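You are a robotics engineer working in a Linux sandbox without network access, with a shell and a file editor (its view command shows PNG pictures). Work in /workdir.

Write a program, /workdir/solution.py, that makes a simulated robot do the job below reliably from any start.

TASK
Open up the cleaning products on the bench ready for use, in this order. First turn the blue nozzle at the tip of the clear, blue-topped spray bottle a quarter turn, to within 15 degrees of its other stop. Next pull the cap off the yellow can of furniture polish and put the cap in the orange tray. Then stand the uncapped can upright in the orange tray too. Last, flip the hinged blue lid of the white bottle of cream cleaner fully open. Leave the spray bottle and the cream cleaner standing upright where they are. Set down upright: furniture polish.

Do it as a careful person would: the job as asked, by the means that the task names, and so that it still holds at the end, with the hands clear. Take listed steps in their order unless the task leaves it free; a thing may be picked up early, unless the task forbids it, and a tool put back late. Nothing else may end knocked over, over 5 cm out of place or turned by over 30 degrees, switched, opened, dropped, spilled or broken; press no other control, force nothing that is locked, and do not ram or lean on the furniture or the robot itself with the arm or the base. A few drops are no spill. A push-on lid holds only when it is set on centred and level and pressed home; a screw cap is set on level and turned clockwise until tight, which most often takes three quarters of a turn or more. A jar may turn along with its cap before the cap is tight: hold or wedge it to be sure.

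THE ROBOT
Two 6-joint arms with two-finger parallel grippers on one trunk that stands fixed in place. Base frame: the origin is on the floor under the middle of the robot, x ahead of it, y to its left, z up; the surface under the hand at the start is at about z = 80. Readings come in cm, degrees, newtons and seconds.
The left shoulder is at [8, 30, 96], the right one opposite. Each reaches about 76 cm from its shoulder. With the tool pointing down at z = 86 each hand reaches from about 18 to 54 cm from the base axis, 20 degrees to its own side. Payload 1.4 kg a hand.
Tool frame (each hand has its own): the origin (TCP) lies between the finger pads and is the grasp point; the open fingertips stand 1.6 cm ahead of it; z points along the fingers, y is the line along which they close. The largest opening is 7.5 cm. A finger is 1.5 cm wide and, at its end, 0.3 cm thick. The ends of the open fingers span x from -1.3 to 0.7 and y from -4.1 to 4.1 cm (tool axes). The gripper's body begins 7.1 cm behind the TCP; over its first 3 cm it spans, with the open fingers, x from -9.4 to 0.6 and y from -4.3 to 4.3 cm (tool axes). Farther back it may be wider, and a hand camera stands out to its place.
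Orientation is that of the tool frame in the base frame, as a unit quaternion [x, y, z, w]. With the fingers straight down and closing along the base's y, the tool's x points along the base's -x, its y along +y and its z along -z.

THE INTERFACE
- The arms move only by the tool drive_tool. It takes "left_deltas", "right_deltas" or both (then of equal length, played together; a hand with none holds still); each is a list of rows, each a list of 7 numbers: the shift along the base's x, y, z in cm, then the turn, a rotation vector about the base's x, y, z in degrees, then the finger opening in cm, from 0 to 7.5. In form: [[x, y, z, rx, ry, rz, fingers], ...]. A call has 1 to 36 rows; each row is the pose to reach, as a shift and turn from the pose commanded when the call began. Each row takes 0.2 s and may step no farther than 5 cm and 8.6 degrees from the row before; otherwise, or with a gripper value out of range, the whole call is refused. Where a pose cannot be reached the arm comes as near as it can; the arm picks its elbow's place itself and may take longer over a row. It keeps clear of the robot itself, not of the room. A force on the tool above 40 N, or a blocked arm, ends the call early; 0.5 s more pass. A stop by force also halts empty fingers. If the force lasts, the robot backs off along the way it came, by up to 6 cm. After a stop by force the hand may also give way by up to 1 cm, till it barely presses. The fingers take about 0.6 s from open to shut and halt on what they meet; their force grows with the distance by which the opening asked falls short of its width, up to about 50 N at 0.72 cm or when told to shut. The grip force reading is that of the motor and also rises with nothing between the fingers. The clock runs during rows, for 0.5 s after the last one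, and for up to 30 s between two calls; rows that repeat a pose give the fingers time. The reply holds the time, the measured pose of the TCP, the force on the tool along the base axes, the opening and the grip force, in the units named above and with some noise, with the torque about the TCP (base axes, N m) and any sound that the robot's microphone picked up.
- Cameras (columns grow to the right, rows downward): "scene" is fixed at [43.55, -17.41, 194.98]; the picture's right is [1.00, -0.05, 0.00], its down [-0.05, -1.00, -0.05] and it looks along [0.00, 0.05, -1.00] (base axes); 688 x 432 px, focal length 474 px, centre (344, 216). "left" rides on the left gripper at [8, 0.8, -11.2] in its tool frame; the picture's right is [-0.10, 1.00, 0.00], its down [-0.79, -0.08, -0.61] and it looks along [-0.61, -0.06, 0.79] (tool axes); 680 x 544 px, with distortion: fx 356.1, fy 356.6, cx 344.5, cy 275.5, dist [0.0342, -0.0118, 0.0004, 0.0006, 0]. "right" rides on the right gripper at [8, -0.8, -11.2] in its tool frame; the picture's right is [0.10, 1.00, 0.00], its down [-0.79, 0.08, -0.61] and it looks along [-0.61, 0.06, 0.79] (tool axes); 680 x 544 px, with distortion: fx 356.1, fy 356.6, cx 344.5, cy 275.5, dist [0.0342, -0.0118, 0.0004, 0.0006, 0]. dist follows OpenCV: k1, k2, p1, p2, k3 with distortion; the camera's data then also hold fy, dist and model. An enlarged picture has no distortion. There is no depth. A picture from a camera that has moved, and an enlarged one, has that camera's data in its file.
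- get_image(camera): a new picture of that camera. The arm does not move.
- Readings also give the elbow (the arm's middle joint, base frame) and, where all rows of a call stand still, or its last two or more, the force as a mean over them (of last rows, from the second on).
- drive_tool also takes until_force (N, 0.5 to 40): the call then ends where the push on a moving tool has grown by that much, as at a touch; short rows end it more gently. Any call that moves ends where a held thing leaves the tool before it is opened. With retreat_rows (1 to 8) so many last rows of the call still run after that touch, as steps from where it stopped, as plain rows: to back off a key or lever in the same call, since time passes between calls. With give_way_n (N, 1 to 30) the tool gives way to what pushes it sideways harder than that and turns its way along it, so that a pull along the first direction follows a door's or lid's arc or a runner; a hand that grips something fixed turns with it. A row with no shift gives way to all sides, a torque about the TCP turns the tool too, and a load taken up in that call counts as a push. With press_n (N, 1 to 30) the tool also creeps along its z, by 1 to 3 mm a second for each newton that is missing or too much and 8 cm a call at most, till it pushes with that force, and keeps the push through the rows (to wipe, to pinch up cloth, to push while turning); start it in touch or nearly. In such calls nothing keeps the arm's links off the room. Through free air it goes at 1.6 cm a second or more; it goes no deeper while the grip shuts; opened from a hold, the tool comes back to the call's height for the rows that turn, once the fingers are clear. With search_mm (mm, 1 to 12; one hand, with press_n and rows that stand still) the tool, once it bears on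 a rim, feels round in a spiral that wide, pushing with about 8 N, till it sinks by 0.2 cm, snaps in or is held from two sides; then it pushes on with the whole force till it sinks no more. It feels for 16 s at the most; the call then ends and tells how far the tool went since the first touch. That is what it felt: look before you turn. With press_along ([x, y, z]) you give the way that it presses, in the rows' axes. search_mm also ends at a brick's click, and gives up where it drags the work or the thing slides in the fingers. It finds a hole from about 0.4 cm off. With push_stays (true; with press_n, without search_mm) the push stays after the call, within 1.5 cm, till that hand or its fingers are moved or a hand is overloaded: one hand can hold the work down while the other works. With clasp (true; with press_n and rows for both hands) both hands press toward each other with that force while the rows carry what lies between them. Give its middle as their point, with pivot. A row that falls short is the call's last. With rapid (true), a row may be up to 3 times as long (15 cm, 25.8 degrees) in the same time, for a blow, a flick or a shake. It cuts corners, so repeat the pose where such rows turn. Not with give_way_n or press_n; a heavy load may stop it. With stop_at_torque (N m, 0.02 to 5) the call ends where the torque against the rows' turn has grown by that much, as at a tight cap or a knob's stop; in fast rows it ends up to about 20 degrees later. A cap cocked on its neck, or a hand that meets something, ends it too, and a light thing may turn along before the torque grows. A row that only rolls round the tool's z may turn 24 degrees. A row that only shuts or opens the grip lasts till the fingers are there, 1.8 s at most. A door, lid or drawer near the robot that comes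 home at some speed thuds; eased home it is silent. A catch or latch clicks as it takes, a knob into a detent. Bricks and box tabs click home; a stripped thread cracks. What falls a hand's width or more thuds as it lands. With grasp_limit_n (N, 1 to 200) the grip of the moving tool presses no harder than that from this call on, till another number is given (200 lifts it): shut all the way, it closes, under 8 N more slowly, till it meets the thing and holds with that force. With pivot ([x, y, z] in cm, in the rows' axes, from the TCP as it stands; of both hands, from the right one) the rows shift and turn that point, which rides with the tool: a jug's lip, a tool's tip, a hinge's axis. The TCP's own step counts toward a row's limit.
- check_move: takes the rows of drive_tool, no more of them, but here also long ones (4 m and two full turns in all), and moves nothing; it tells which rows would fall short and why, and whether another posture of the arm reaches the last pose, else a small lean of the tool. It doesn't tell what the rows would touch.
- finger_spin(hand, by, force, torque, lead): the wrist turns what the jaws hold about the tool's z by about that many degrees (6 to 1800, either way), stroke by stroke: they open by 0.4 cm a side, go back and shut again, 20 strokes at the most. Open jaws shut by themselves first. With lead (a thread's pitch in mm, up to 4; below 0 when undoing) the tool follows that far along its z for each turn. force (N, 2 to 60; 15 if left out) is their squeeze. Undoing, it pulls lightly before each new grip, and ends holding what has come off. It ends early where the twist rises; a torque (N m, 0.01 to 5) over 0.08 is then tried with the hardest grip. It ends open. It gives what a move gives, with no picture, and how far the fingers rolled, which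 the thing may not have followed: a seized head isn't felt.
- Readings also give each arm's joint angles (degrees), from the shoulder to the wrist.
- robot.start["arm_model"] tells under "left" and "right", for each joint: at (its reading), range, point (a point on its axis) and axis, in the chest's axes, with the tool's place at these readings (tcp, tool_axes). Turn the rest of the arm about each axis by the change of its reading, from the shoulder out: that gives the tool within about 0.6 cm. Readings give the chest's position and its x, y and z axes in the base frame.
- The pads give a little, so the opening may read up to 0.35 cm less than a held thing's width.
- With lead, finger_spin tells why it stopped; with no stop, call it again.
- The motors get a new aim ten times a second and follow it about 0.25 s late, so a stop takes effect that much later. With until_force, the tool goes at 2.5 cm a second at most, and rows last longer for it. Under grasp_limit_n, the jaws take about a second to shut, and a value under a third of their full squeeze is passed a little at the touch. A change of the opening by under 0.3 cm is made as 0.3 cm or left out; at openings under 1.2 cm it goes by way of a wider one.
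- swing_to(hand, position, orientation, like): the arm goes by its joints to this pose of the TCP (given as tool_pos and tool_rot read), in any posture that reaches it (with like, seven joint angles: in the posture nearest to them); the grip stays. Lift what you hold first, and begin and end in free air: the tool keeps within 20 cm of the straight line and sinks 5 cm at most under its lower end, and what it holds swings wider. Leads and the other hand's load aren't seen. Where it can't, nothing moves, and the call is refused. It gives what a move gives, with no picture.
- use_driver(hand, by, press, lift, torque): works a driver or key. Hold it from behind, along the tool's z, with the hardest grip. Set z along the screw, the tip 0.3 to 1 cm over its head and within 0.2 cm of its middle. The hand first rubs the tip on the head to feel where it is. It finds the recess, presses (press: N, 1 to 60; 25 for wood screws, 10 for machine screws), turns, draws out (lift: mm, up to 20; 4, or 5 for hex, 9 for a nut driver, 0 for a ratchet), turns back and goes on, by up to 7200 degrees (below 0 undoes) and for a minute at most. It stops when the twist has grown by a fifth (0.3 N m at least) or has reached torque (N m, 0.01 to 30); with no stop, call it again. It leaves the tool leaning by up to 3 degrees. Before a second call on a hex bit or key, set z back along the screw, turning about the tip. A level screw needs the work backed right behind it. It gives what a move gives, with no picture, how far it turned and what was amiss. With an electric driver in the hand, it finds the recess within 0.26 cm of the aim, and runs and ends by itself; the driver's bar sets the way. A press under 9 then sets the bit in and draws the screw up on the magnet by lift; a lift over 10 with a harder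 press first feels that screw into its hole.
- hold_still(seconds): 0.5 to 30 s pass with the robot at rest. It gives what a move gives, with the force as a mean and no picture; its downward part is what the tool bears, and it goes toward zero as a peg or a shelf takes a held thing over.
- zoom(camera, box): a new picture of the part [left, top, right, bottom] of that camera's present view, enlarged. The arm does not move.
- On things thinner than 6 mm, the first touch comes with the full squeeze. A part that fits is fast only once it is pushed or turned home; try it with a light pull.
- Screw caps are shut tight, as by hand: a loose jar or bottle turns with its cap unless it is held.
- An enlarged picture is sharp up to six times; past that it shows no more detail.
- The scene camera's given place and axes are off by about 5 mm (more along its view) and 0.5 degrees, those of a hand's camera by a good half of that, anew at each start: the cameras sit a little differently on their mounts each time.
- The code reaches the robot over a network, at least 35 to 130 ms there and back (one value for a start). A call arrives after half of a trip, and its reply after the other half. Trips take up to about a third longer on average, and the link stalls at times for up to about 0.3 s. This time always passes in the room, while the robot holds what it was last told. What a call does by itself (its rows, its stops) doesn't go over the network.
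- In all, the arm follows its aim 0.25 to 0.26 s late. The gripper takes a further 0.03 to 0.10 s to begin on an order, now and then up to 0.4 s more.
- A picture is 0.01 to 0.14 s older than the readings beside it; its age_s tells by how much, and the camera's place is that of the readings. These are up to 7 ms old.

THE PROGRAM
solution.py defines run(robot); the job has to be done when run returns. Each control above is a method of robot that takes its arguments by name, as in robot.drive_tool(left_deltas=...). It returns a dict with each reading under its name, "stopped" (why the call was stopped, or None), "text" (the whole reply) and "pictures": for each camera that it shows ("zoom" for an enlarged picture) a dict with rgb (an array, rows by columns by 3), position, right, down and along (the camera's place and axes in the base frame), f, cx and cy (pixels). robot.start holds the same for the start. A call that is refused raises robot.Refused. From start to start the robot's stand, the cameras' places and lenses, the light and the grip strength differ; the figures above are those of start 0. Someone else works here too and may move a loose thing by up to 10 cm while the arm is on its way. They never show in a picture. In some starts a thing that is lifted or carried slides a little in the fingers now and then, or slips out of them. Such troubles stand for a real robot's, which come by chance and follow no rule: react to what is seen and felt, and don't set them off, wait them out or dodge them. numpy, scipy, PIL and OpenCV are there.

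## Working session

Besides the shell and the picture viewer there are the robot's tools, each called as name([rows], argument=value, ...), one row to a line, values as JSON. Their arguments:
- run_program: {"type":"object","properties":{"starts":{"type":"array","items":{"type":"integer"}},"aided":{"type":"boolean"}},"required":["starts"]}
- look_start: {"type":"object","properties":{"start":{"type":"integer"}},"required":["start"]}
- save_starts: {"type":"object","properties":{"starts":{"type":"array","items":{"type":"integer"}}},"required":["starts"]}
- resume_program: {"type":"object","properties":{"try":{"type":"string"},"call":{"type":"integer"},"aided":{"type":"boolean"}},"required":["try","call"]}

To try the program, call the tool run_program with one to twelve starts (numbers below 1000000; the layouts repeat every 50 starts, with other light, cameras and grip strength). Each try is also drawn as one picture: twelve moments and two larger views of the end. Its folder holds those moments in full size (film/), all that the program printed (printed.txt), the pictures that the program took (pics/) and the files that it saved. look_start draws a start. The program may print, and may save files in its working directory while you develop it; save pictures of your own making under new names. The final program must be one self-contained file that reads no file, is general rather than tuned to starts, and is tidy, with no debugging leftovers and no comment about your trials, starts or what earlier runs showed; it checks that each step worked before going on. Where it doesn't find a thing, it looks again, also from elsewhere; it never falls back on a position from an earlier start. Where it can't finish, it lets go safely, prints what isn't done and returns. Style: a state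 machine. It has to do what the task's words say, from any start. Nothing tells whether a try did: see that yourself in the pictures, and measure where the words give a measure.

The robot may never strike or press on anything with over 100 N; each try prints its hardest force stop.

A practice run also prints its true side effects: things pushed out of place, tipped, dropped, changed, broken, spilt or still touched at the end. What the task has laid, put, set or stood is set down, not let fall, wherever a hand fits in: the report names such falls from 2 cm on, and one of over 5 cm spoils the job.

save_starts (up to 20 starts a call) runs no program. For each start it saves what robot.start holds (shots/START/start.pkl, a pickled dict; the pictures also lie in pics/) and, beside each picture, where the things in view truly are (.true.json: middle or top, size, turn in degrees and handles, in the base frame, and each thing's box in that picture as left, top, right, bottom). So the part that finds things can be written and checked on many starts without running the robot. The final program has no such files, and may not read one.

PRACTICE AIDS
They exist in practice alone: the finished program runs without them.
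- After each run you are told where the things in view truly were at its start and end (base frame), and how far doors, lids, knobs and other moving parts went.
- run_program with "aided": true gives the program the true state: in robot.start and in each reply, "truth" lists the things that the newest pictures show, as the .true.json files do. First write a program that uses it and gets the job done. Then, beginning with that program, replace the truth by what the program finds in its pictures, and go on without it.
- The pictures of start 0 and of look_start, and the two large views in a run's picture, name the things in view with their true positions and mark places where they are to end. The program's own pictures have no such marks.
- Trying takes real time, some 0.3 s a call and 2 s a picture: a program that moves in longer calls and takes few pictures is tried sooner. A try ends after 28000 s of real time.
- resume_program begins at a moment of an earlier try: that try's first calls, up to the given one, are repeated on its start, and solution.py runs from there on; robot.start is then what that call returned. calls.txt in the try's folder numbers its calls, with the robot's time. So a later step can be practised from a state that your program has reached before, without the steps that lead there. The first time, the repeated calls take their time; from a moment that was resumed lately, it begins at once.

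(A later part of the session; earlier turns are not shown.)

run_program(starts=[300101,300206,300300,300402,300503,300604,300709,300811,300927,301014,301130,301245], aided=false)

```text
start 300101: the program ran to its end; ended at 260 s after 208 calls; force stops 0; side effects: none; picture: runs/070_start300101/film.png
truly, at the start (base frame, cm): blue nozzle middle [65.0, -9.6, 106.4], turned to 0.0 degrees (shut 0.0, open 90.0); furniture polish can middle [52.0, 1.0, 89.7], turned -90.0 degrees; tray top [58.0, 20.0, 80.4], turned 0.0 degrees; cream cleaner flip lid middle [62.0, -39.0, 101.0], turned to -0.0 degrees (shut 0.0, open 150.0); plastic tray middle [58.0, 20.0, 82.6], turned 0.0 degrees; cream cleaner middle [62.0, -39.0, 90.3], turned -90.0 degrees; checked cloth middle [63.4, 21.0, 80.7], its own corners [[69.6, 27.7, 80.9], [69.2, 28.0, 81.0], [69.4, 26.2, 81.3], [68.9, 26.1, 81.3]], 26% lying open; blue-topped spray bottle middle [65.0, -15.0, 90.7], turned -90.0 degrees; lid middle [52.0, 1.0, 99.0], turned -90.0 degrees; spray head middle [65.0, -14.8, 94.1], turned -90.0 degrees; blue trigger middle [65.0, -9.5, 102.8], turned to -0.0 degrees (shut 0.0, open 30.0); top drawer middle [69.0, 37.0, 68.6], slid to 0.0 (shut 0.0, open 47.5); second drawer middle [69.0, 37.0, 56.4], slid to 0.0 (shut 0.0, open 47.5)
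truly, at the end (base frame, cm): blue nozzle middle [65.0, -9.6, 106.4], turned to 84.9 degrees (shut 0.0, open 90.0); furniture polish can middle [52.3, 16.1, 90.1], turned -75.0 degrees; tray top [58.0, 20.0, 80.4], turned 0.0 degrees; cream cleaner flip lid middle [66.0, -38.9, 101.4], turned to 150.0 degrees (shut 0.0, open 150.0); cream cleaner middle [62.0, -39.0, 90.3], turned -89.0 degrees; lid middle [53.8, 22.6, 83.0], turned -91.0 degrees; spray head middle [65.0, -14.7, 94.1], turned -90.0 degrees
truly, parts that move: blue nozzle turns from 0 (shut) to 90 (open) degrees: 0 at the start, 0 to 84.9 on the way, 84.9 at the end; cream cleaner flip lid turns from 0 (shut) to 150 (open) degrees: -0 at the start, -0 to 150 on the way, 150 at the end; blue trigger turns from 0 (shut) to 30 (open) degrees: -0 at the start, -0 to -0 on the way, -0 at the end; top drawer slides from 0 (shut) to 475 (open) mm: 0 at the start, 0 to 0 on the way, 0 at the end; second drawer slides from 0 (shut) to 475 (open) mm: 0 at the start, 0 to 0 on the way, 0 at the end; kitchen cleaner trigger turns from 0 (shut) to 20 (open) degrees: -0 at the start, -0 to -0 on the way, -0 at the end

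start 300206: the program ran to its end; ended at 259 s after 210 calls; force stops 0; side effects: none; picture: runs/070_start300206/film.png
truly, at the start (base frame, cm): blue nozzle middle [65.0, -9.6, 106.4], turned to 0.0 degrees (shut 0.0, open 90.0); furniture polish can middle [52.0, 1.0, 89.7], turned -90.0 degrees; tray top [58.0, 20.0, 80.4], turned 0.0 degrees; cream cleaner flip lid middle [62.0, -39.0, 101.0], turned to -0.0 degrees (shut 0.0, open 150.0); plastic tray middle [58.0, 20.0, 82.6], turned 0.0 degrees; cream cleaner middle [62.0, -39.0, 90.3], turned -90.0 degrees; checked cloth middle [63.4, 21.0, 80.7], its own corners [[69.6, 27.7, 80.9], [69.2, 28.0, 81.0], [69.4, 26.2, 81.3], [68.9, 26.1, 81.3]], 26% lying open; blue-topped spray bottle middle [65.0, -15.0, 90.7], turned -90.0 degrees; lid middle [52.0, 1.0, 99.0], turned -90.0 degrees; spray head middle [65.0, -14.8, 94.1], turned -90.0 degrees; blue trigger middle [65.0, -9.5, 102.8], turned to -0.0 degrees (shut 0.0, open 30.0); top drawer middle [69.0, 37.0, 68.6], slid to 0.0 (shut 0.0, open 47.5); second drawer middle [69.0, 37.0, 56.4], slid to 0.0 (shut 0.0, open 47.5)
truly, at the end (base frame, cm): blue nozzle middle [64.8, -9.4, 106.4], turned to 86.5 degrees (shut 0.0, open 90.0); furniture polish can middle [51.1, 16.2, 90.1], turned -75.0 degrees; tray top [58.0, 20.0, 80.4], turned 0.0 degrees; cream cleaner flip lid middle [66.0, -39.0, 101.4], turned to 150.0 degrees (shut 0.0, open 150.0); cream cleaner middle [62.0, -39.0, 90.3], turned -90.0 degrees; lid middle [52.1, 23.0, 83.0], turned -61.0 degrees; spray head middle [65.0, -14.5, 94.1], turned -88.0 degrees
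truly, parts that move: blue nozzle turns from 0 (shut) to 90 (open) degrees: 0 at the start, 0 to 86.5 on the way, 86.5 at the end; cream cleaner flip lid turns from 0 (shut) to 150 (open) degrees: -0 at the start, -0 to 150 on the way, 150 at the end; blue trigger turns from 0 (shut) to 30 (open) degrees: -0 at the start, -0 to -0 on the way, -0 at the end; top drawer slides from 0 (shut) to 475 (open) mm: 0 at the start, 0 to 0 on the way, 0 at the end; second drawer slides from 0 (shut) to 475 (open) mm: 0 at the start, 0 to 0 on the way, 0 at the end; kitchen cleaner trigger turns from 0 (shut) to 20 (open) degrees: -0 at the start, -0 to -0 on the way, -0 at the end

start 300300: the program ran to its end; ended at 402 s after 307 calls; force stops 0; side effects: none; picture: runs/070_start300300/film.png
truly, at the start (base frame, cm): blue nozzle middle [60.0, -9.6, 106.4], turned to 0.0 degrees (shut 0.0, open 90.0); furniture polish can middle [47.0, 1.0, 89.7], turned -90.0 degrees; tray top [53.0, 20.0, 80.4], turned 0.0 degrees; cream cleaner flip lid middle [57.0, -39.0, 101.0], turned to -0.0 degrees (shut 0.0, open 150.0); plastic tray middle [53.0, 20.0, 82.6], turned 0.0 degrees; cream cleaner middle [57.0, -39.0, 90.3], turned -90.0 degrees; checked cloth middle [58.4, 21.0, 80.7], its own corners [[64.6, 27.7, 80.9], [64.2, 28.0, 81.0], [64.4, 26.2, 81.3], [63.9, 26.1, 81.3]], 26% lying open; blue-topped spray bottle middle [60.0, -15.0, 90.7], turned -90.0 degrees; spray head middle [60.0, -14.8, 94.1], turned -90.0 degrees; lid middle [47.0, 1.0, 99.0], turned -90.0 degrees; blue trigger middle [60.0, -9.5, 102.8], turned to -0.0 degrees (shut 0.0, open 30.0); top drawer middle [64.0, 37.0, 68.6], slid to 0.0 (shut 0.0, open 47.5); second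 drawer middle [64.0, 37.0, 56.4], slid to 0.0 (shut 0.0, open 47.5); sponge middle [84.0, -31.0, 81.6]
truly, at the end (base frame, cm): blue nozzle middle [60.3, -9.4, 106.4], turned to 87.0 degrees (shut 0.0, open 90.0); furniture polish can middle [47.4, 15.9, 90.1], turned -98.0 degrees; tray top [53.0, 20.0, 80.4], turned 0.0 degrees; cream cleaner flip lid middle [61.0, -39.0, 101.4], turned to 150.0 degrees (shut 0.0, open 150.0); cream cleaner middle [57.0, -39.0, 90.3], turned -90.0 degrees; lid middle [48.0, 25.6, 83.0], turned -119.0 degrees; spray head middle [60.0, -14.5, 94.1], turned -93.0 degrees; blue trigger middle [60.3, -9.3, 102.8], turned to -0.0 degrees (shut 0.0, open 30.0); plastic tray middle [53.0, 20.0, 82.6], turned 0.0 degrees; blue-topped spray bottle middle [60.0, -14.8, 90.7], turned -93.0 degrees
truly, parts that move: blue nozzle turns from 0 (shut) to 90 (open) degrees: 0 at the start, 0 to 87 on the way, 87 at the end; cream cleaner flip lid turns from 0 (shut) to 150 (open) degrees: -0 at the start, -0 to 150 on the way, 150 at the end; blue trigger turns from 0 (shut) to 30 (open) degrees: -0 at the start, -0 to -0 on the way, -0 at the end; top drawer slides from 0 (shut) to 475 (open) mm: 0 at the start, 0 to 0 on the way, 0 at the end; second drawer slides from 0 (shut) to 475 (open) mm: 0 at the start, 0 to 0 on the way, 0 at the end; third drawer slides from 0 (shut) to 475 (open) mm: 0 at the start, 0 to 0 on the way, 0 at the end; kitchen cleaner trigger turns from 0 (shut) to 20 (open) degrees: -0 at the start, -0 to -0 on the way, -0 at the end
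Could not stand the can upright in the tray: the can has slid down in the fingers.
Could not stand the can upright in the tray: the can has slid down in the fingers.

start 300402: the program ran to its end; ended at 352 s after 257 calls; force stops 0; side effects: none; picture: runs/070_start300402/film.png
truly, at the start (base frame, cm): blue nozzle middle [55.0, -4.6, 106.4], turned to 0.0 degrees (shut 0.0, open 90.0); furniture polish can middle [42.0, 6.0, 89.7], turned -90.0 degrees; tray top [48.0, 25.0, 80.4], turned 0.0 degrees; cream cleaner flip lid middle [52.0, -34.0, 101.0], turned to -0.0 degrees (shut 0.0, open 150.0); plastic tray middle [48.0, 25.0, 82.6], turned 0.0 degrees; cream cleaner middle [52.0, -34.0, 90.3], turned -90.0 degrees; checked cloth middle [53.4, 26.0, 80.7], its own corners [[59.6, 32.7, 80.9], [59.2, 33.0, 81.0], [59.4, 31.2, 81.3], [58.9, 31.1, 81.3]], 26% lying open; blue-topped spray bottle middle [55.0, -10.0, 90.7], turned -90.0 degrees; lid middle [42.0, 6.0, 99.0], turned -90.0 degrees; spray head middle [55.0, -9.8, 94.1], turned -90.0 degrees; blue trigger middle [55.0, -4.5, 102.8], turned to -0.0 degrees (shut 0.0, open 30.0); sponge middle [79.0, -26.0, 81.6]; nail brush middle [80.0, -39.0, 81.7], turned -20.0 degrees; measuring jug middle [82.5, 20.0, 87.2], turned 110.0 degrees
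truly, at the end (base frame, cm): blue nozzle middle [55.2, -4.6, 106.4], turned to 88.5 degrees (shut 0.0, open 90.0); furniture polish can middle [42.0, 21.0, 90.1], turned -79.0 degrees; tray top [48.0, 25.0, 80.4], turned 0.0 degrees; cream cleaner flip lid middle [55.9, -34.0, 101.4], turned to 150.0 degrees (shut 0.0, open 150.0); cream cleaner middle [52.0, -34.0, 90.3], turned -90.0 degrees; lid middle [43.2, 30.2, 83.0], turned -119.0 degrees; plastic tray middle [48.0, 25.0, 82.6], turned 0.0 degrees; spray head middle [55.0, -9.7, 94.1], turned -91.0 degrees; checked cloth middle [53.4, 26.0, 80.7], its own corners [[59.6, 32.7, 80.9], [59.2, 33.0, 81.0], [59.4, 31.2, 81.3], [58.9, 31.1, 81.3]], 26% lying open; blue-topped spray bottle middle [55.0, -10.0, 90.7], turned -91.0 degrees
truly, parts that move: blue nozzle turns from 0 (shut) to 90 (open) degrees: 0 at the start, 0 to 88.5 on the way, 88.5 at the end; cream cleaner flip lid turns from 0 (shut) to 150 (open) degrees: -0 at the start, -0 to 150 on the way, 150 at the end; blue trigger turns from 0 (shut) to 30 (open) degrees: -0 at the start, -0 to -0 on the way, -0 at the end; kitchen cleaner trigger turns from 0 (shut) to 20 (open) degrees: -0 at the start, -0 to -0 on the way, -0 at the end
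Could not stand the can upright in the tray: the can has slid down in the fingers.

start 300503: the program ran to its end; ended at 287 s after 235 calls; force stops 0; side effects: none; picture: runs/070_start300503/film.png
truly, at the start (base frame, cm): blue nozzle middle [65.0, -4.6, 106.4], turned to 0.0 degrees (shut 0.0, open 90.0); furniture polish can middle [52.0, 6.0, 89.7], turned -90.0 degrees; tray top [58.0, 25.0, 80.4], turned 0.0 degrees; cream cleaner flip lid middle [62.0, -34.0, 101.0], turned to -0.0 degrees (shut 0.0, open 150.0); plastic tray middle [58.0, 25.0, 82.6], turned 0.0 degrees; cream cleaner middle [62.0, -34.0, 90.3], turned -90.0 degrees; checked cloth middle [63.4, 26.0, 80.7], its own corners [[69.6, 32.7, 80.9], [69.2, 33.0, 81.0], [69.4, 31.2, 81.3], [68.9, 31.1, 81.3]], 26% lying open; lid middle [52.0, 6.0, 99.0], turned -90.0 degrees; blue-topped spray bottle middle [65.0, -10.0, 90.7], turned -90.0 degrees; spray head middle [65.0, -9.8, 94.1], turned -90.0 degrees; top drawer middle [69.0, 42.0, 68.6], slid to 0.0 (shut 0.0, open 47.5); blue trigger middle [65.0, -4.5, 102.8], turned to -0.0 degrees (shut 0.0, open 30.0)
truly, at the end (base frame, cm): blue nozzle middle [65.4, -4.5, 106.4], turned to 88.1 degrees (shut 0.0, open 90.0); furniture polish can middle [52.3, 21.1, 90.1], turned -75.0 degrees; tray top [58.0, 25.0, 80.4], turned 0.0 degrees; cream cleaner flip lid middle [65.9, -34.0, 101.4], turned to 150.0 degrees (shut 0.0, open 150.0); cream cleaner middle [62.0, -33.9, 90.3], turned -91.0 degrees; lid middle [52.2, 27.9, 83.0], turned -61.0 degrees
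truly, parts that move: blue nozzle turns from 0 (shut) to 90 (open) degrees: 0 at the start, 0 to 88.1 on the way, 88.1 at the end; cream cleaner flip lid turns from 0 (shut) to 150 (open) degrees: -0 at the start, -0 to 150 on the way, 150 at the end; top drawer slides from 0 (shut) to 475 (open) mm: 0 at the start, 0 to 0 on the way, 0 at the end; blue trigger turns from 0 (shut) to 30 (open) degrees: -0 at the start, -0 to -0 on the way, -0 at the end; second drawer slides from 0 (shut) to 475 (open) mm: 0 at the start, 0 to 0 on the way, 0 at the end

start 300604: the program ran to its end; ended at 326 s after 246 calls; force stops 0; side effects: none; picture: runs/070_start300604/film.png
truly, at the start (base frame, cm): blue nozzle middle [60.0, -4.6, 106.4], turned to 0.0 degrees (shut 0.0, open 90.0); furniture polish can middle [47.0, 6.0, 89.7], turned -90.0 degrees; tray top [53.0, 25.0, 80.4], turned 0.0 degrees; cream cleaner flip lid middle [57.0, -34.0, 101.0], turned to -0.0 degrees (shut 0.0, open 150.0); plastic tray middle [53.0, 25.0, 82.6], turned 0.0 degrees; cream cleaner middle [57.0, -34.0, 90.3], turned -90.0 degrees; checked cloth middle [58.4, 26.0, 80.7], its own corners [[64.6, 32.7, 80.9], [64.2, 33.0, 81.0], [64.4, 31.2, 81.3], [63.9, 31.1, 81.3]], 26% lying open; lid middle [47.0, 6.0, 99.0], turned -90.0 degrees; blue-topped spray bottle middle [60.0, -10.0, 90.7], turned -90.0 degrees; spray head middle [60.0, -9.8, 94.1], turned -90.0 degrees; blue trigger middle [60.0, -4.5, 102.8], turned to -0.0 degrees (shut 0.0, open 30.0); second drawer middle [64.0, 42.0, 56.4], slid to 0.0 (shut 0.0, open 47.5); sponge middle [84.0, -26.0, 81.6]
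truly, at the end (base frame, cm): blue nozzle middle [60.0, -4.5, 106.4], turned to 86.3 degrees (shut 0.0, open 90.0); furniture polish can middle [47.5, 20.7, 90.1], turned -78.0 degrees; tray top [53.0, 25.0, 80.4], turned 0.0 degrees; cream cleaner flip lid middle [60.9, -34.0, 101.4], turned to 150.0 degrees (shut 0.0, open 150.0); cream cleaner middle [57.0, -34.0, 90.3], turned -89.0 degrees; lid middle [48.3, 28.7, 83.0], turned -105.0 degrees; plastic tray middle [53.0, 25.0, 82.6], turned 0.0 degrees; spray head middle [60.0, -9.6, 94.1], turned -90.0 degrees
truly, parts that move: blue nozzle turns from 0 (shut) to 90 (open) degrees: 0 at the start, 0 to 86.3 on the way, 86.3 at the end; cream cleaner flip lid turns from 0 (shut) to 150 (open) degrees: -0 at the start, -0 to 150 on the way, 150 at the end; blue trigger turns from 0 (shut) to 30 (open) degrees: -0 at the start, -0 to -0 on the way, -0 at the end; second drawer slides from 0 (shut) to 475 (open) mm: 0 at the start, 0 to 0 on the way, 0 at the end; third drawer slides from 0 (shut) to 475 (open) mm: 0 at the start, 0 to 0 on the way, 0 at the end; kitchen cleaner trigger turns from 0 (shut) to 20 (open) degrees: -0 at the start, -0 to -0 on the way, -0 at the end
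Could not stand the can upright in the tray: a move was stopped: stopped in row 7 (right hand): the held thing left the tool; the commanded pose is now the measured one.

start 300709: the program ran to its end; ended at 284 s after 219 calls; force stops 0; side effects: none; picture: runs/070_start300709/film.png
truly, at the start (base frame, cm): blue nozzle middle [55.0, 0.4, 106.4], turned to 0.0 degrees (shut 0.0, open 90.0); furniture polish can middle [42.0, 11.0, 89.7], turned -90.0 degrees; tray top [48.0, 30.0, 80.4], turned 0.0 degrees; cream cleaner flip lid middle [52.0, -29.0, 101.0], turned to -0.0 degrees (shut 0.0, open 150.0); plastic tray middle [48.0, 30.0, 82.6], turned 0.0 degrees; checked cloth middle [53.4, 31.0, 80.7], its own corners [[59.6, 37.7, 80.9], [59.2, 38.0, 81.0], [59.4, 36.2, 81.3], [58.9, 36.1, 81.3]], 26% lying open; cream cleaner middle [52.0, -29.0, 90.3], turned -90.0 degrees; lid middle [42.0, 11.0, 99.0], turned -90.0 degrees; blue-topped spray bottle middle [55.0, -5.0, 90.7], turned -90.0 degrees; blue trigger middle [55.0, 0.5, 102.8], turned to -0.0 degrees (shut 0.0, open 30.0); spray head middle [55.0, -4.8, 94.1], turned -90.0 degrees; measuring jug middle [82.5, 25.0, 87.2], turned 110.0 degrees
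truly, at the end (base frame, cm): blue nozzle middle [55.3, 0.6, 106.4], turned to 86.8 degrees (shut 0.0, open 90.0); furniture polish can middle [42.4, 26.1, 90.1], turned -90.0 degrees; tray top [48.0, 30.0, 80.4], turned 0.0 degrees; cream cleaner flip lid middle [55.9, -29.0, 101.4], turned to 150.0 degrees (shut 0.0, open 150.0); cream cleaner middle [52.0, -29.0, 90.3], turned -90.0 degrees; lid middle [42.6, 33.1, 83.0], turned -60.0 degrees; plastic tray middle [48.0, 30.0, 82.6], turned 0.0 degrees; checked cloth middle [53.4, 31.0, 80.7], its own corners [[59.6, 37.7, 80.9], [59.2, 38.0, 81.0], [59.4, 36.2, 81.3], [58.9, 36.1, 81.3]], 26% lying open
truly, parts that move: blue nozzle turns from 0 (shut) to 90 (open) degrees: 0 at the start, 0 to 86.8 on the way, 86.8 at the end; cream cleaner flip lid turns from 0 (shut) to 150 (open) degrees: -0 at the start, -0 to 150 on the way, 150 at the end; blue trigger turns from 0 (shut) to 30 (open) degrees: -0 at the start, -0 to -0 on the way, -0 at the end

start 300811: the program ran to its end; ended at 278 s after 215 calls; force stops 0; side effects: none; picture: runs/070_start300811/film.png
truly, at the start (base frame, cm): blue nozzle middle [65.0, -9.6, 106.4], turned to 0.0 degrees (shut 0.0, open 90.0); furniture polish can middle [52.0, 1.0, 89.7], turned -90.0 degrees; tray top [58.0, 20.0, 80.4], turned 0.0 degrees; cream cleaner flip lid middle [62.0, -39.0, 101.0], turned to -0.0 degrees (shut 0.0, open 150.0); plastic tray middle [58.0, 20.0, 82.6], turned 0.0 degrees; cream cleaner middle [62.0, -39.0, 90.3], turned -90.0 degrees; checked cloth middle [63.4, 21.0, 80.7], its own corners [[69.6, 27.7, 80.9], [69.2, 28.0, 81.0], [69.4, 26.2, 81.3], [68.9, 26.1, 81.3]], 26% lying open; blue-topped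 spray bottle middle [65.0, -15.0, 90.7], turned -90.0 degrees; lid middle [52.0, 1.0, 99.0], turned -90.0 degrees; spray head middle [65.0, -14.8, 94.1], turned -90.0 degrees; blue trigger middle [65.0, -9.5, 102.8], turned to -0.0 degrees (shut 0.0, open 30.0); top drawer middle [69.0, 37.0, 68.6], slid to 0.0 (shut 0.0, open 47.5); second drawer middle [69.0, 37.0, 56.4], slid to 0.0 (shut 0.0, open 47.5)
truly, at the end (base frame, cm): blue nozzle middle [64.9, -9.6, 106.4], turned to 84.2 degrees (shut 0.0, open 90.0); furniture polish can middle [52.2, 16.3, 90.1], turned -75.0 degrees; tray top [58.0, 20.0, 80.4], turned 0.0 degrees; cream cleaner flip lid middle [66.0, -39.0, 101.4], turned to 150.0 degrees (shut 0.0, open 150.0); cream cleaner middle [62.0, -39.0, 90.3], turned -89.0 degrees; lid middle [52.2, 24.2, 83.0], turned -103.0 degrees; spray head middle [65.0, -14.7, 94.1], turned -89.0 degrees
truly, parts that move: blue nozzle turns from 0 (shut) to 90 (open) degrees: 0 at the start, 0 to 84.2 on the way, 84.2 at the end; cream cleaner flip lid turns from 0 (shut) to 150 (open) degrees: -0 at the start, -0 to 150 on the way, 150 at the end; blue trigger turns from 0 (shut) to 30 (open) degrees: -0 at the start, -0 to -0 on the way, -0 at the end; top drawer slides from 0 (shut) to 475 (open) mm: 0 at the start, 0 to 0 on the way, 0 at the end; second drawer slides from 0 (shut) to 475 (open) mm: 0 at the start, 0 to 0 on the way, 0 at the end; kitchen cleaner trigger turns from 0 (shut) to 20 (open) degrees: -0 at the start, -0 to -0 on the way, -0 at the end

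start 300927: the program ran to its end; ended at 289 s after 236 calls; force stops 0; side effects: none; picture: runs/070_start300927/film.png
truly, at the start (base frame, cm): blue nozzle middle [65.0, 0.4, 106.4], turned to 0.0 degrees (shut 0.0, open 90.0); furniture polish can middle [52.0, 11.0, 89.7], turned -90.0 degrees; tray top [58.0, 30.0, 80.4], turned 0.0 degrees; cream cleaner flip lid middle [62.0, -29.0, 101.0], turned to -0.0 degrees (shut 0.0, open 150.0); plastic tray middle [58.0, 30.0, 82.6], turned 0.0 degrees; cream cleaner middle [62.0, -29.0, 90.3], turned -90.0 degrees; lid middle [52.0, 11.0, 99.0], turned -90.0 degrees; checked cloth middle [63.4, 31.0, 80.7], its own corners [[69.6, 37.7, 80.9], [69.2, 38.0, 81.0], [69.4, 36.2, 81.3], [68.9, 36.1, 81.3]], 26% lying open; blue-topped spray bottle middle [65.0, -5.0, 90.7], turned -90.0 degrees; top drawer middle [69.0, 47.0, 68.6], slid to 0.0 (shut 0.0, open 47.5); spray head middle [65.0, -4.8, 94.1], turned -90.0 degrees; blue trigger middle [65.0, 0.5, 102.8], turned to -0.0 degrees (shut 0.0, open 30.0)
truly, at the end (base frame, cm): blue nozzle middle [64.7, 0.5, 106.4], turned to 87.6 degrees (shut 0.0, open 90.0); furniture polish can middle [52.4, 26.5, 90.1], turned -73.0 degrees; tray top [58.0, 30.0, 80.4], turned 0.0 degrees; cream cleaner flip lid middle [65.9, -28.8, 101.4], turned to 150.0 degrees (shut 0.0, open 150.0); lid middle [53.1, 33.3, 83.0], turned -90.0 degrees; cream cleaner middle [61.9, -28.9, 90.3], turned -88.0 degrees; plastic tray middle [58.0, 30.0, 82.6], turned 0.0 degrees
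truly, parts that move: blue nozzle turns from 0 (shut) to 90 (open) degrees: 0 at the start, 0 to 87.6 on the way, 87.6 at the end; cream cleaner flip lid turns from 0 (shut) to 150 (open) degrees: -0 at the start, -0 to 150 on the way, 150 at the end; top drawer slides from 0 (shut) to 475 (open) mm: 0 at the start, 0 to 0 on the way, 0 at the end; blue trigger turns from 0 (shut) to 30 (open) degrees: -0 at the start, -0 to -0 on the way, -0 at the end; second drawer slides from 0 (shut) to 475 (open) mm: 0 at the start, 0 to 0 on the way, 0 at the end; kitchen cleaner trigger turns from 0 (shut) to 20 (open) degrees: -0 at the start, -0 to -0 on the way, -0 at the end

start 301014: the program ran to its end; ended at 262 s after 212 calls; force stops 0; side effects: none; picture: runs/070_start301014/film.png
truly, at the start (base frame, cm): blue nozzle middle [55.0, 0.4, 106.4], turned to 0.0 degrees (shut 0.0, open 90.0); furniture polish can middle [42.0, 11.0, 89.7], turned -90.0 degrees; tray top [48.0, 30.0, 80.4], turned 0.0 degrees; cream cleaner flip lid middle [52.0, -29.0, 101.0], turned to -0.0 degrees (shut 0.0, open 150.0); plastic tray middle [48.0, 30.0, 82.6], turned 0.0 degrees; checked cloth middle [53.4, 31.0, 80.7], its own corners [[59.6, 37.7, 80.9], [59.2, 38.0, 81.0], [59.4, 36.2, 81.3], [58.9, 36.1, 81.3]], 26% lying open; cream cleaner middle [52.0, -29.0, 90.3], turned -90.0 degrees; lid middle [42.0, 11.0, 99.0], turned -90.0 degrees; blue-topped spray bottle middle [55.0, -5.0, 90.7], turned -90.0 degrees; blue trigger middle [55.0, 0.5, 102.8], turned to -0.0 degrees (shut 0.0, open 30.0); spray head middle [55.0, -4.8, 94.1], turned -90.0 degrees; measuring jug middle [82.5, 25.0, 87.2], turned 110.0 degrees
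truly, at the end (base frame, cm): blue nozzle middle [55.6, 0.6, 106.4], turned to 88.8 degrees (shut 0.0, open 90.0); furniture polish can middle [41.6, 26.2, 90.1], turned -89.0 degrees; tray top [48.5, 30.0, 80.4], turned 0.0 degrees; cream cleaner flip lid middle [55.8, -28.8, 101.4], turned to 150.0 degrees (shut 0.0, open 150.0); cream cleaner middle [51.8, -29.1, 90.3], turned -86.0 degrees; lid middle [42.7, 32.8, 83.0], turned -59.0 degrees; plastic tray middle [48.5, 30.0, 82.6], turned 0.0 degrees; checked cloth middle [53.9, 31.0, 80.7], its own corners [[60.1, 37.7, 81.0], [59.7, 37.9, 81.0], [60.0, 36.2, 81.3], [59.4, 36.0, 81.3]], 26% lying open; spray head middle [55.1, -4.5, 94.1], turned -95.0 degrees
truly, parts that move: blue nozzle turns from 0 (shut) to 90 (open) degrees: 0 at the start, 0 to 88.8 on the way, 88.8 at the end; cream cleaner flip lid turns from 0 (shut) to 150 (open) degrees: -0 at the start, -0 to 150 on the way, 150 at the end; blue trigger turns from 0 (shut) to 30 (open) degrees: -0 at the start, -0 to -0 on the way, -0 at the end; kitchen cleaner trigger turns from 0 (shut) to 20 (open) degrees: -0 at the start, -0 to -0 on the way, -0 at the end

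start 301130: the program ran to its end; ended at 273 s after 220 calls; force stops 0; side effects: none; picture: runs/070_start301130/film.png
truly, at the start (base frame, cm): blue nozzle middle [65.0, -9.6, 106.4], turned to 0.0 degrees (shut 0.0, open 90.0); furniture polish can middle [52.0, 1.0, 89.7], turned -90.0 degrees; tray top [58.0, 20.0, 80.4], turned 0.0 degrees; cream cleaner flip lid middle [62.0, -39.0, 101.0], turned to -0.0 degrees (shut 0.0, open 150.0); plastic tray middle [58.0, 20.0, 82.6], turned 0.0 degrees; cream cleaner middle [62.0, -39.0, 90.3], turned -90.0 degrees; checked cloth middle [63.4, 21.0, 80.7], its own corners [[69.6, 27.7, 80.9], [69.2, 28.0, 81.0], [69.4, 26.2, 81.3], [68.9, 26.1, 81.3]], 26% lying open; blue-topped spray bottle middle [65.0, -15.0, 90.7], turned -90.0 degrees; lid middle [52.0, 1.0, 99.0], turned -90.0 degrees; spray head middle [65.0, -14.8, 94.1], turned -90.0 degrees; blue trigger middle [65.0, -9.5, 102.8], turned to -0.0 degrees (shut 0.0, open 30.0); top drawer middle [69.0, 37.0, 68.6], slid to 0.0 (shut 0.0, open 47.5); second drawer middle [69.0, 37.0, 56.4], slid to 0.0 (shut 0.0, open 47.5)
truly, at the end (base frame, cm): blue nozzle middle [65.0, -9.6, 106.4], turned to 86.8 degrees (shut 0.0, open 90.0); furniture polish can middle [51.2, 16.3, 90.1], turned -75.0 degrees; tray top [58.0, 20.0, 80.4], turned 0.0 degrees; cream cleaner flip lid middle [65.9, -38.9, 101.4], turned to 150.0 degrees (shut 0.0, open 150.0); cream cleaner middle [62.0, -39.0, 90.3], turned -90.0 degrees; lid middle [52.3, 22.9, 83.0], turned -75.0 degrees; spray head middle [65.0, -14.7, 94.1], turned -90.0 degrees
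truly, parts that move: blue nozzle turns from 0 (shut) to 90 (open) degrees: 0 at the start, 0 to 86.8 on the way, 86.8 at the end; cream cleaner flip lid turns from 0 (shut) to 150 (open) degrees: -0 at the start, -0 to 150 on the way, 150 at the end; blue trigger turns from 0 (shut) to 30 (open) degrees: -0 at the start, -0 to -0 on the way, -0 at the end; top drawer slides from 0 (shut) to 475 (open) mm: 0 at the start, 0 to 0 on the way, 0 at the end; second drawer slides from 0 (shut) to 475 (open) mm: 0 at the start, 0 to 0 on the way, 0 at the end; kitchen cleaner trigger turns from 0 (shut) to 20 (open) degrees: -0 at the start, -0 to -0 on the way, -0 at the end

start 301245: the program ran to its end; ended at 264 s after 208 calls; force stops 0; side effects: none; picture: runs/070_start301245/film.png
truly, at the start (base frame, cm): blue nozzle middle [60.0, -4.6, 106.4], turned to 0.0 degrees (shut 0.0, open 90.0); furniture polish can middle [47.0, 6.0, 89.7], turned -90.0 degrees; tray top [53.0, 25.0, 80.4], turned 0.0 degrees; cream cleaner flip lid middle [57.0, -34.0, 101.0], turned to -0.0 degrees (shut 0.0, open 150.0); plastic tray middle [53.0, 25.0, 82.6], turned 0.0 degrees; cream cleaner middle [57.0, -34.0, 90.3], turned -90.0 degrees; checked cloth middle [58.4, 26.0, 80.7], its own corners [[64.6, 32.7, 80.9], [64.2, 33.0, 81.0], [64.4, 31.2, 81.3], [63.9, 31.1, 81.3]], 26% lying open; lid middle [47.0, 6.0, 99.0], turned -90.0 degrees; blue-topped spray bottle middle [60.0, -10.0, 90.7], turned -90.0 degrees; spray head middle [60.0, -9.8, 94.1], turned -90.0 degrees; blue trigger middle [60.0, -4.5, 102.8], turned to -0.0 degrees (shut 0.0, open 30.0); second drawer middle [64.0, 42.0, 56.4], slid to 0.0 (shut 0.0, open 47.5)
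truly, at the end (base frame, cm): blue nozzle middle [60.4, -4.4, 106.4], turned to 87.7 degrees (shut 0.0, open 90.0); furniture polish can middle [46.4, 21.3, 90.1], turned -107.0 degrees; tray top [53.0, 25.0, 80.4], turned 0.0 degrees; cream cleaner flip lid middle [60.9, -34.0, 101.4], turned to 150.0 degrees (shut 0.0, open 150.0); cream cleaner middle [57.0, -34.0, 90.3], turned -90.0 degrees; lid middle [48.4, 27.9, 83.0], turned -91.0 degrees; plastic tray middle [53.0, 25.0, 82.6], turned 0.0 degrees; spray head middle [60.1, -9.5, 94.1], turned -93.0 degrees
truly, parts that move: blue nozzle turns from 0 (shut) to 90 (open) degrees: 0 at the start, 0 to 87.7 on the way, 87.7 at the end; cream cleaner flip lid turns from 0 (shut) to 150 (open) degrees: -0 at the start, -0 to 150 on the way, 150 at the end; blue trigger turns from 0 (shut) to 30 (open) degrees: -0 at the start, -0 to -0 on the way, -0 at the end; second drawer slides from 0 (shut) to 475 (open) mm: 0 at the start, 0 to 0 on the way, 0 at the end; kitchen cleaner trigger turns from 0 (shut) to 20 (open) degrees: -0 at the start, -0 to -0 on the way, -0 at the end
```

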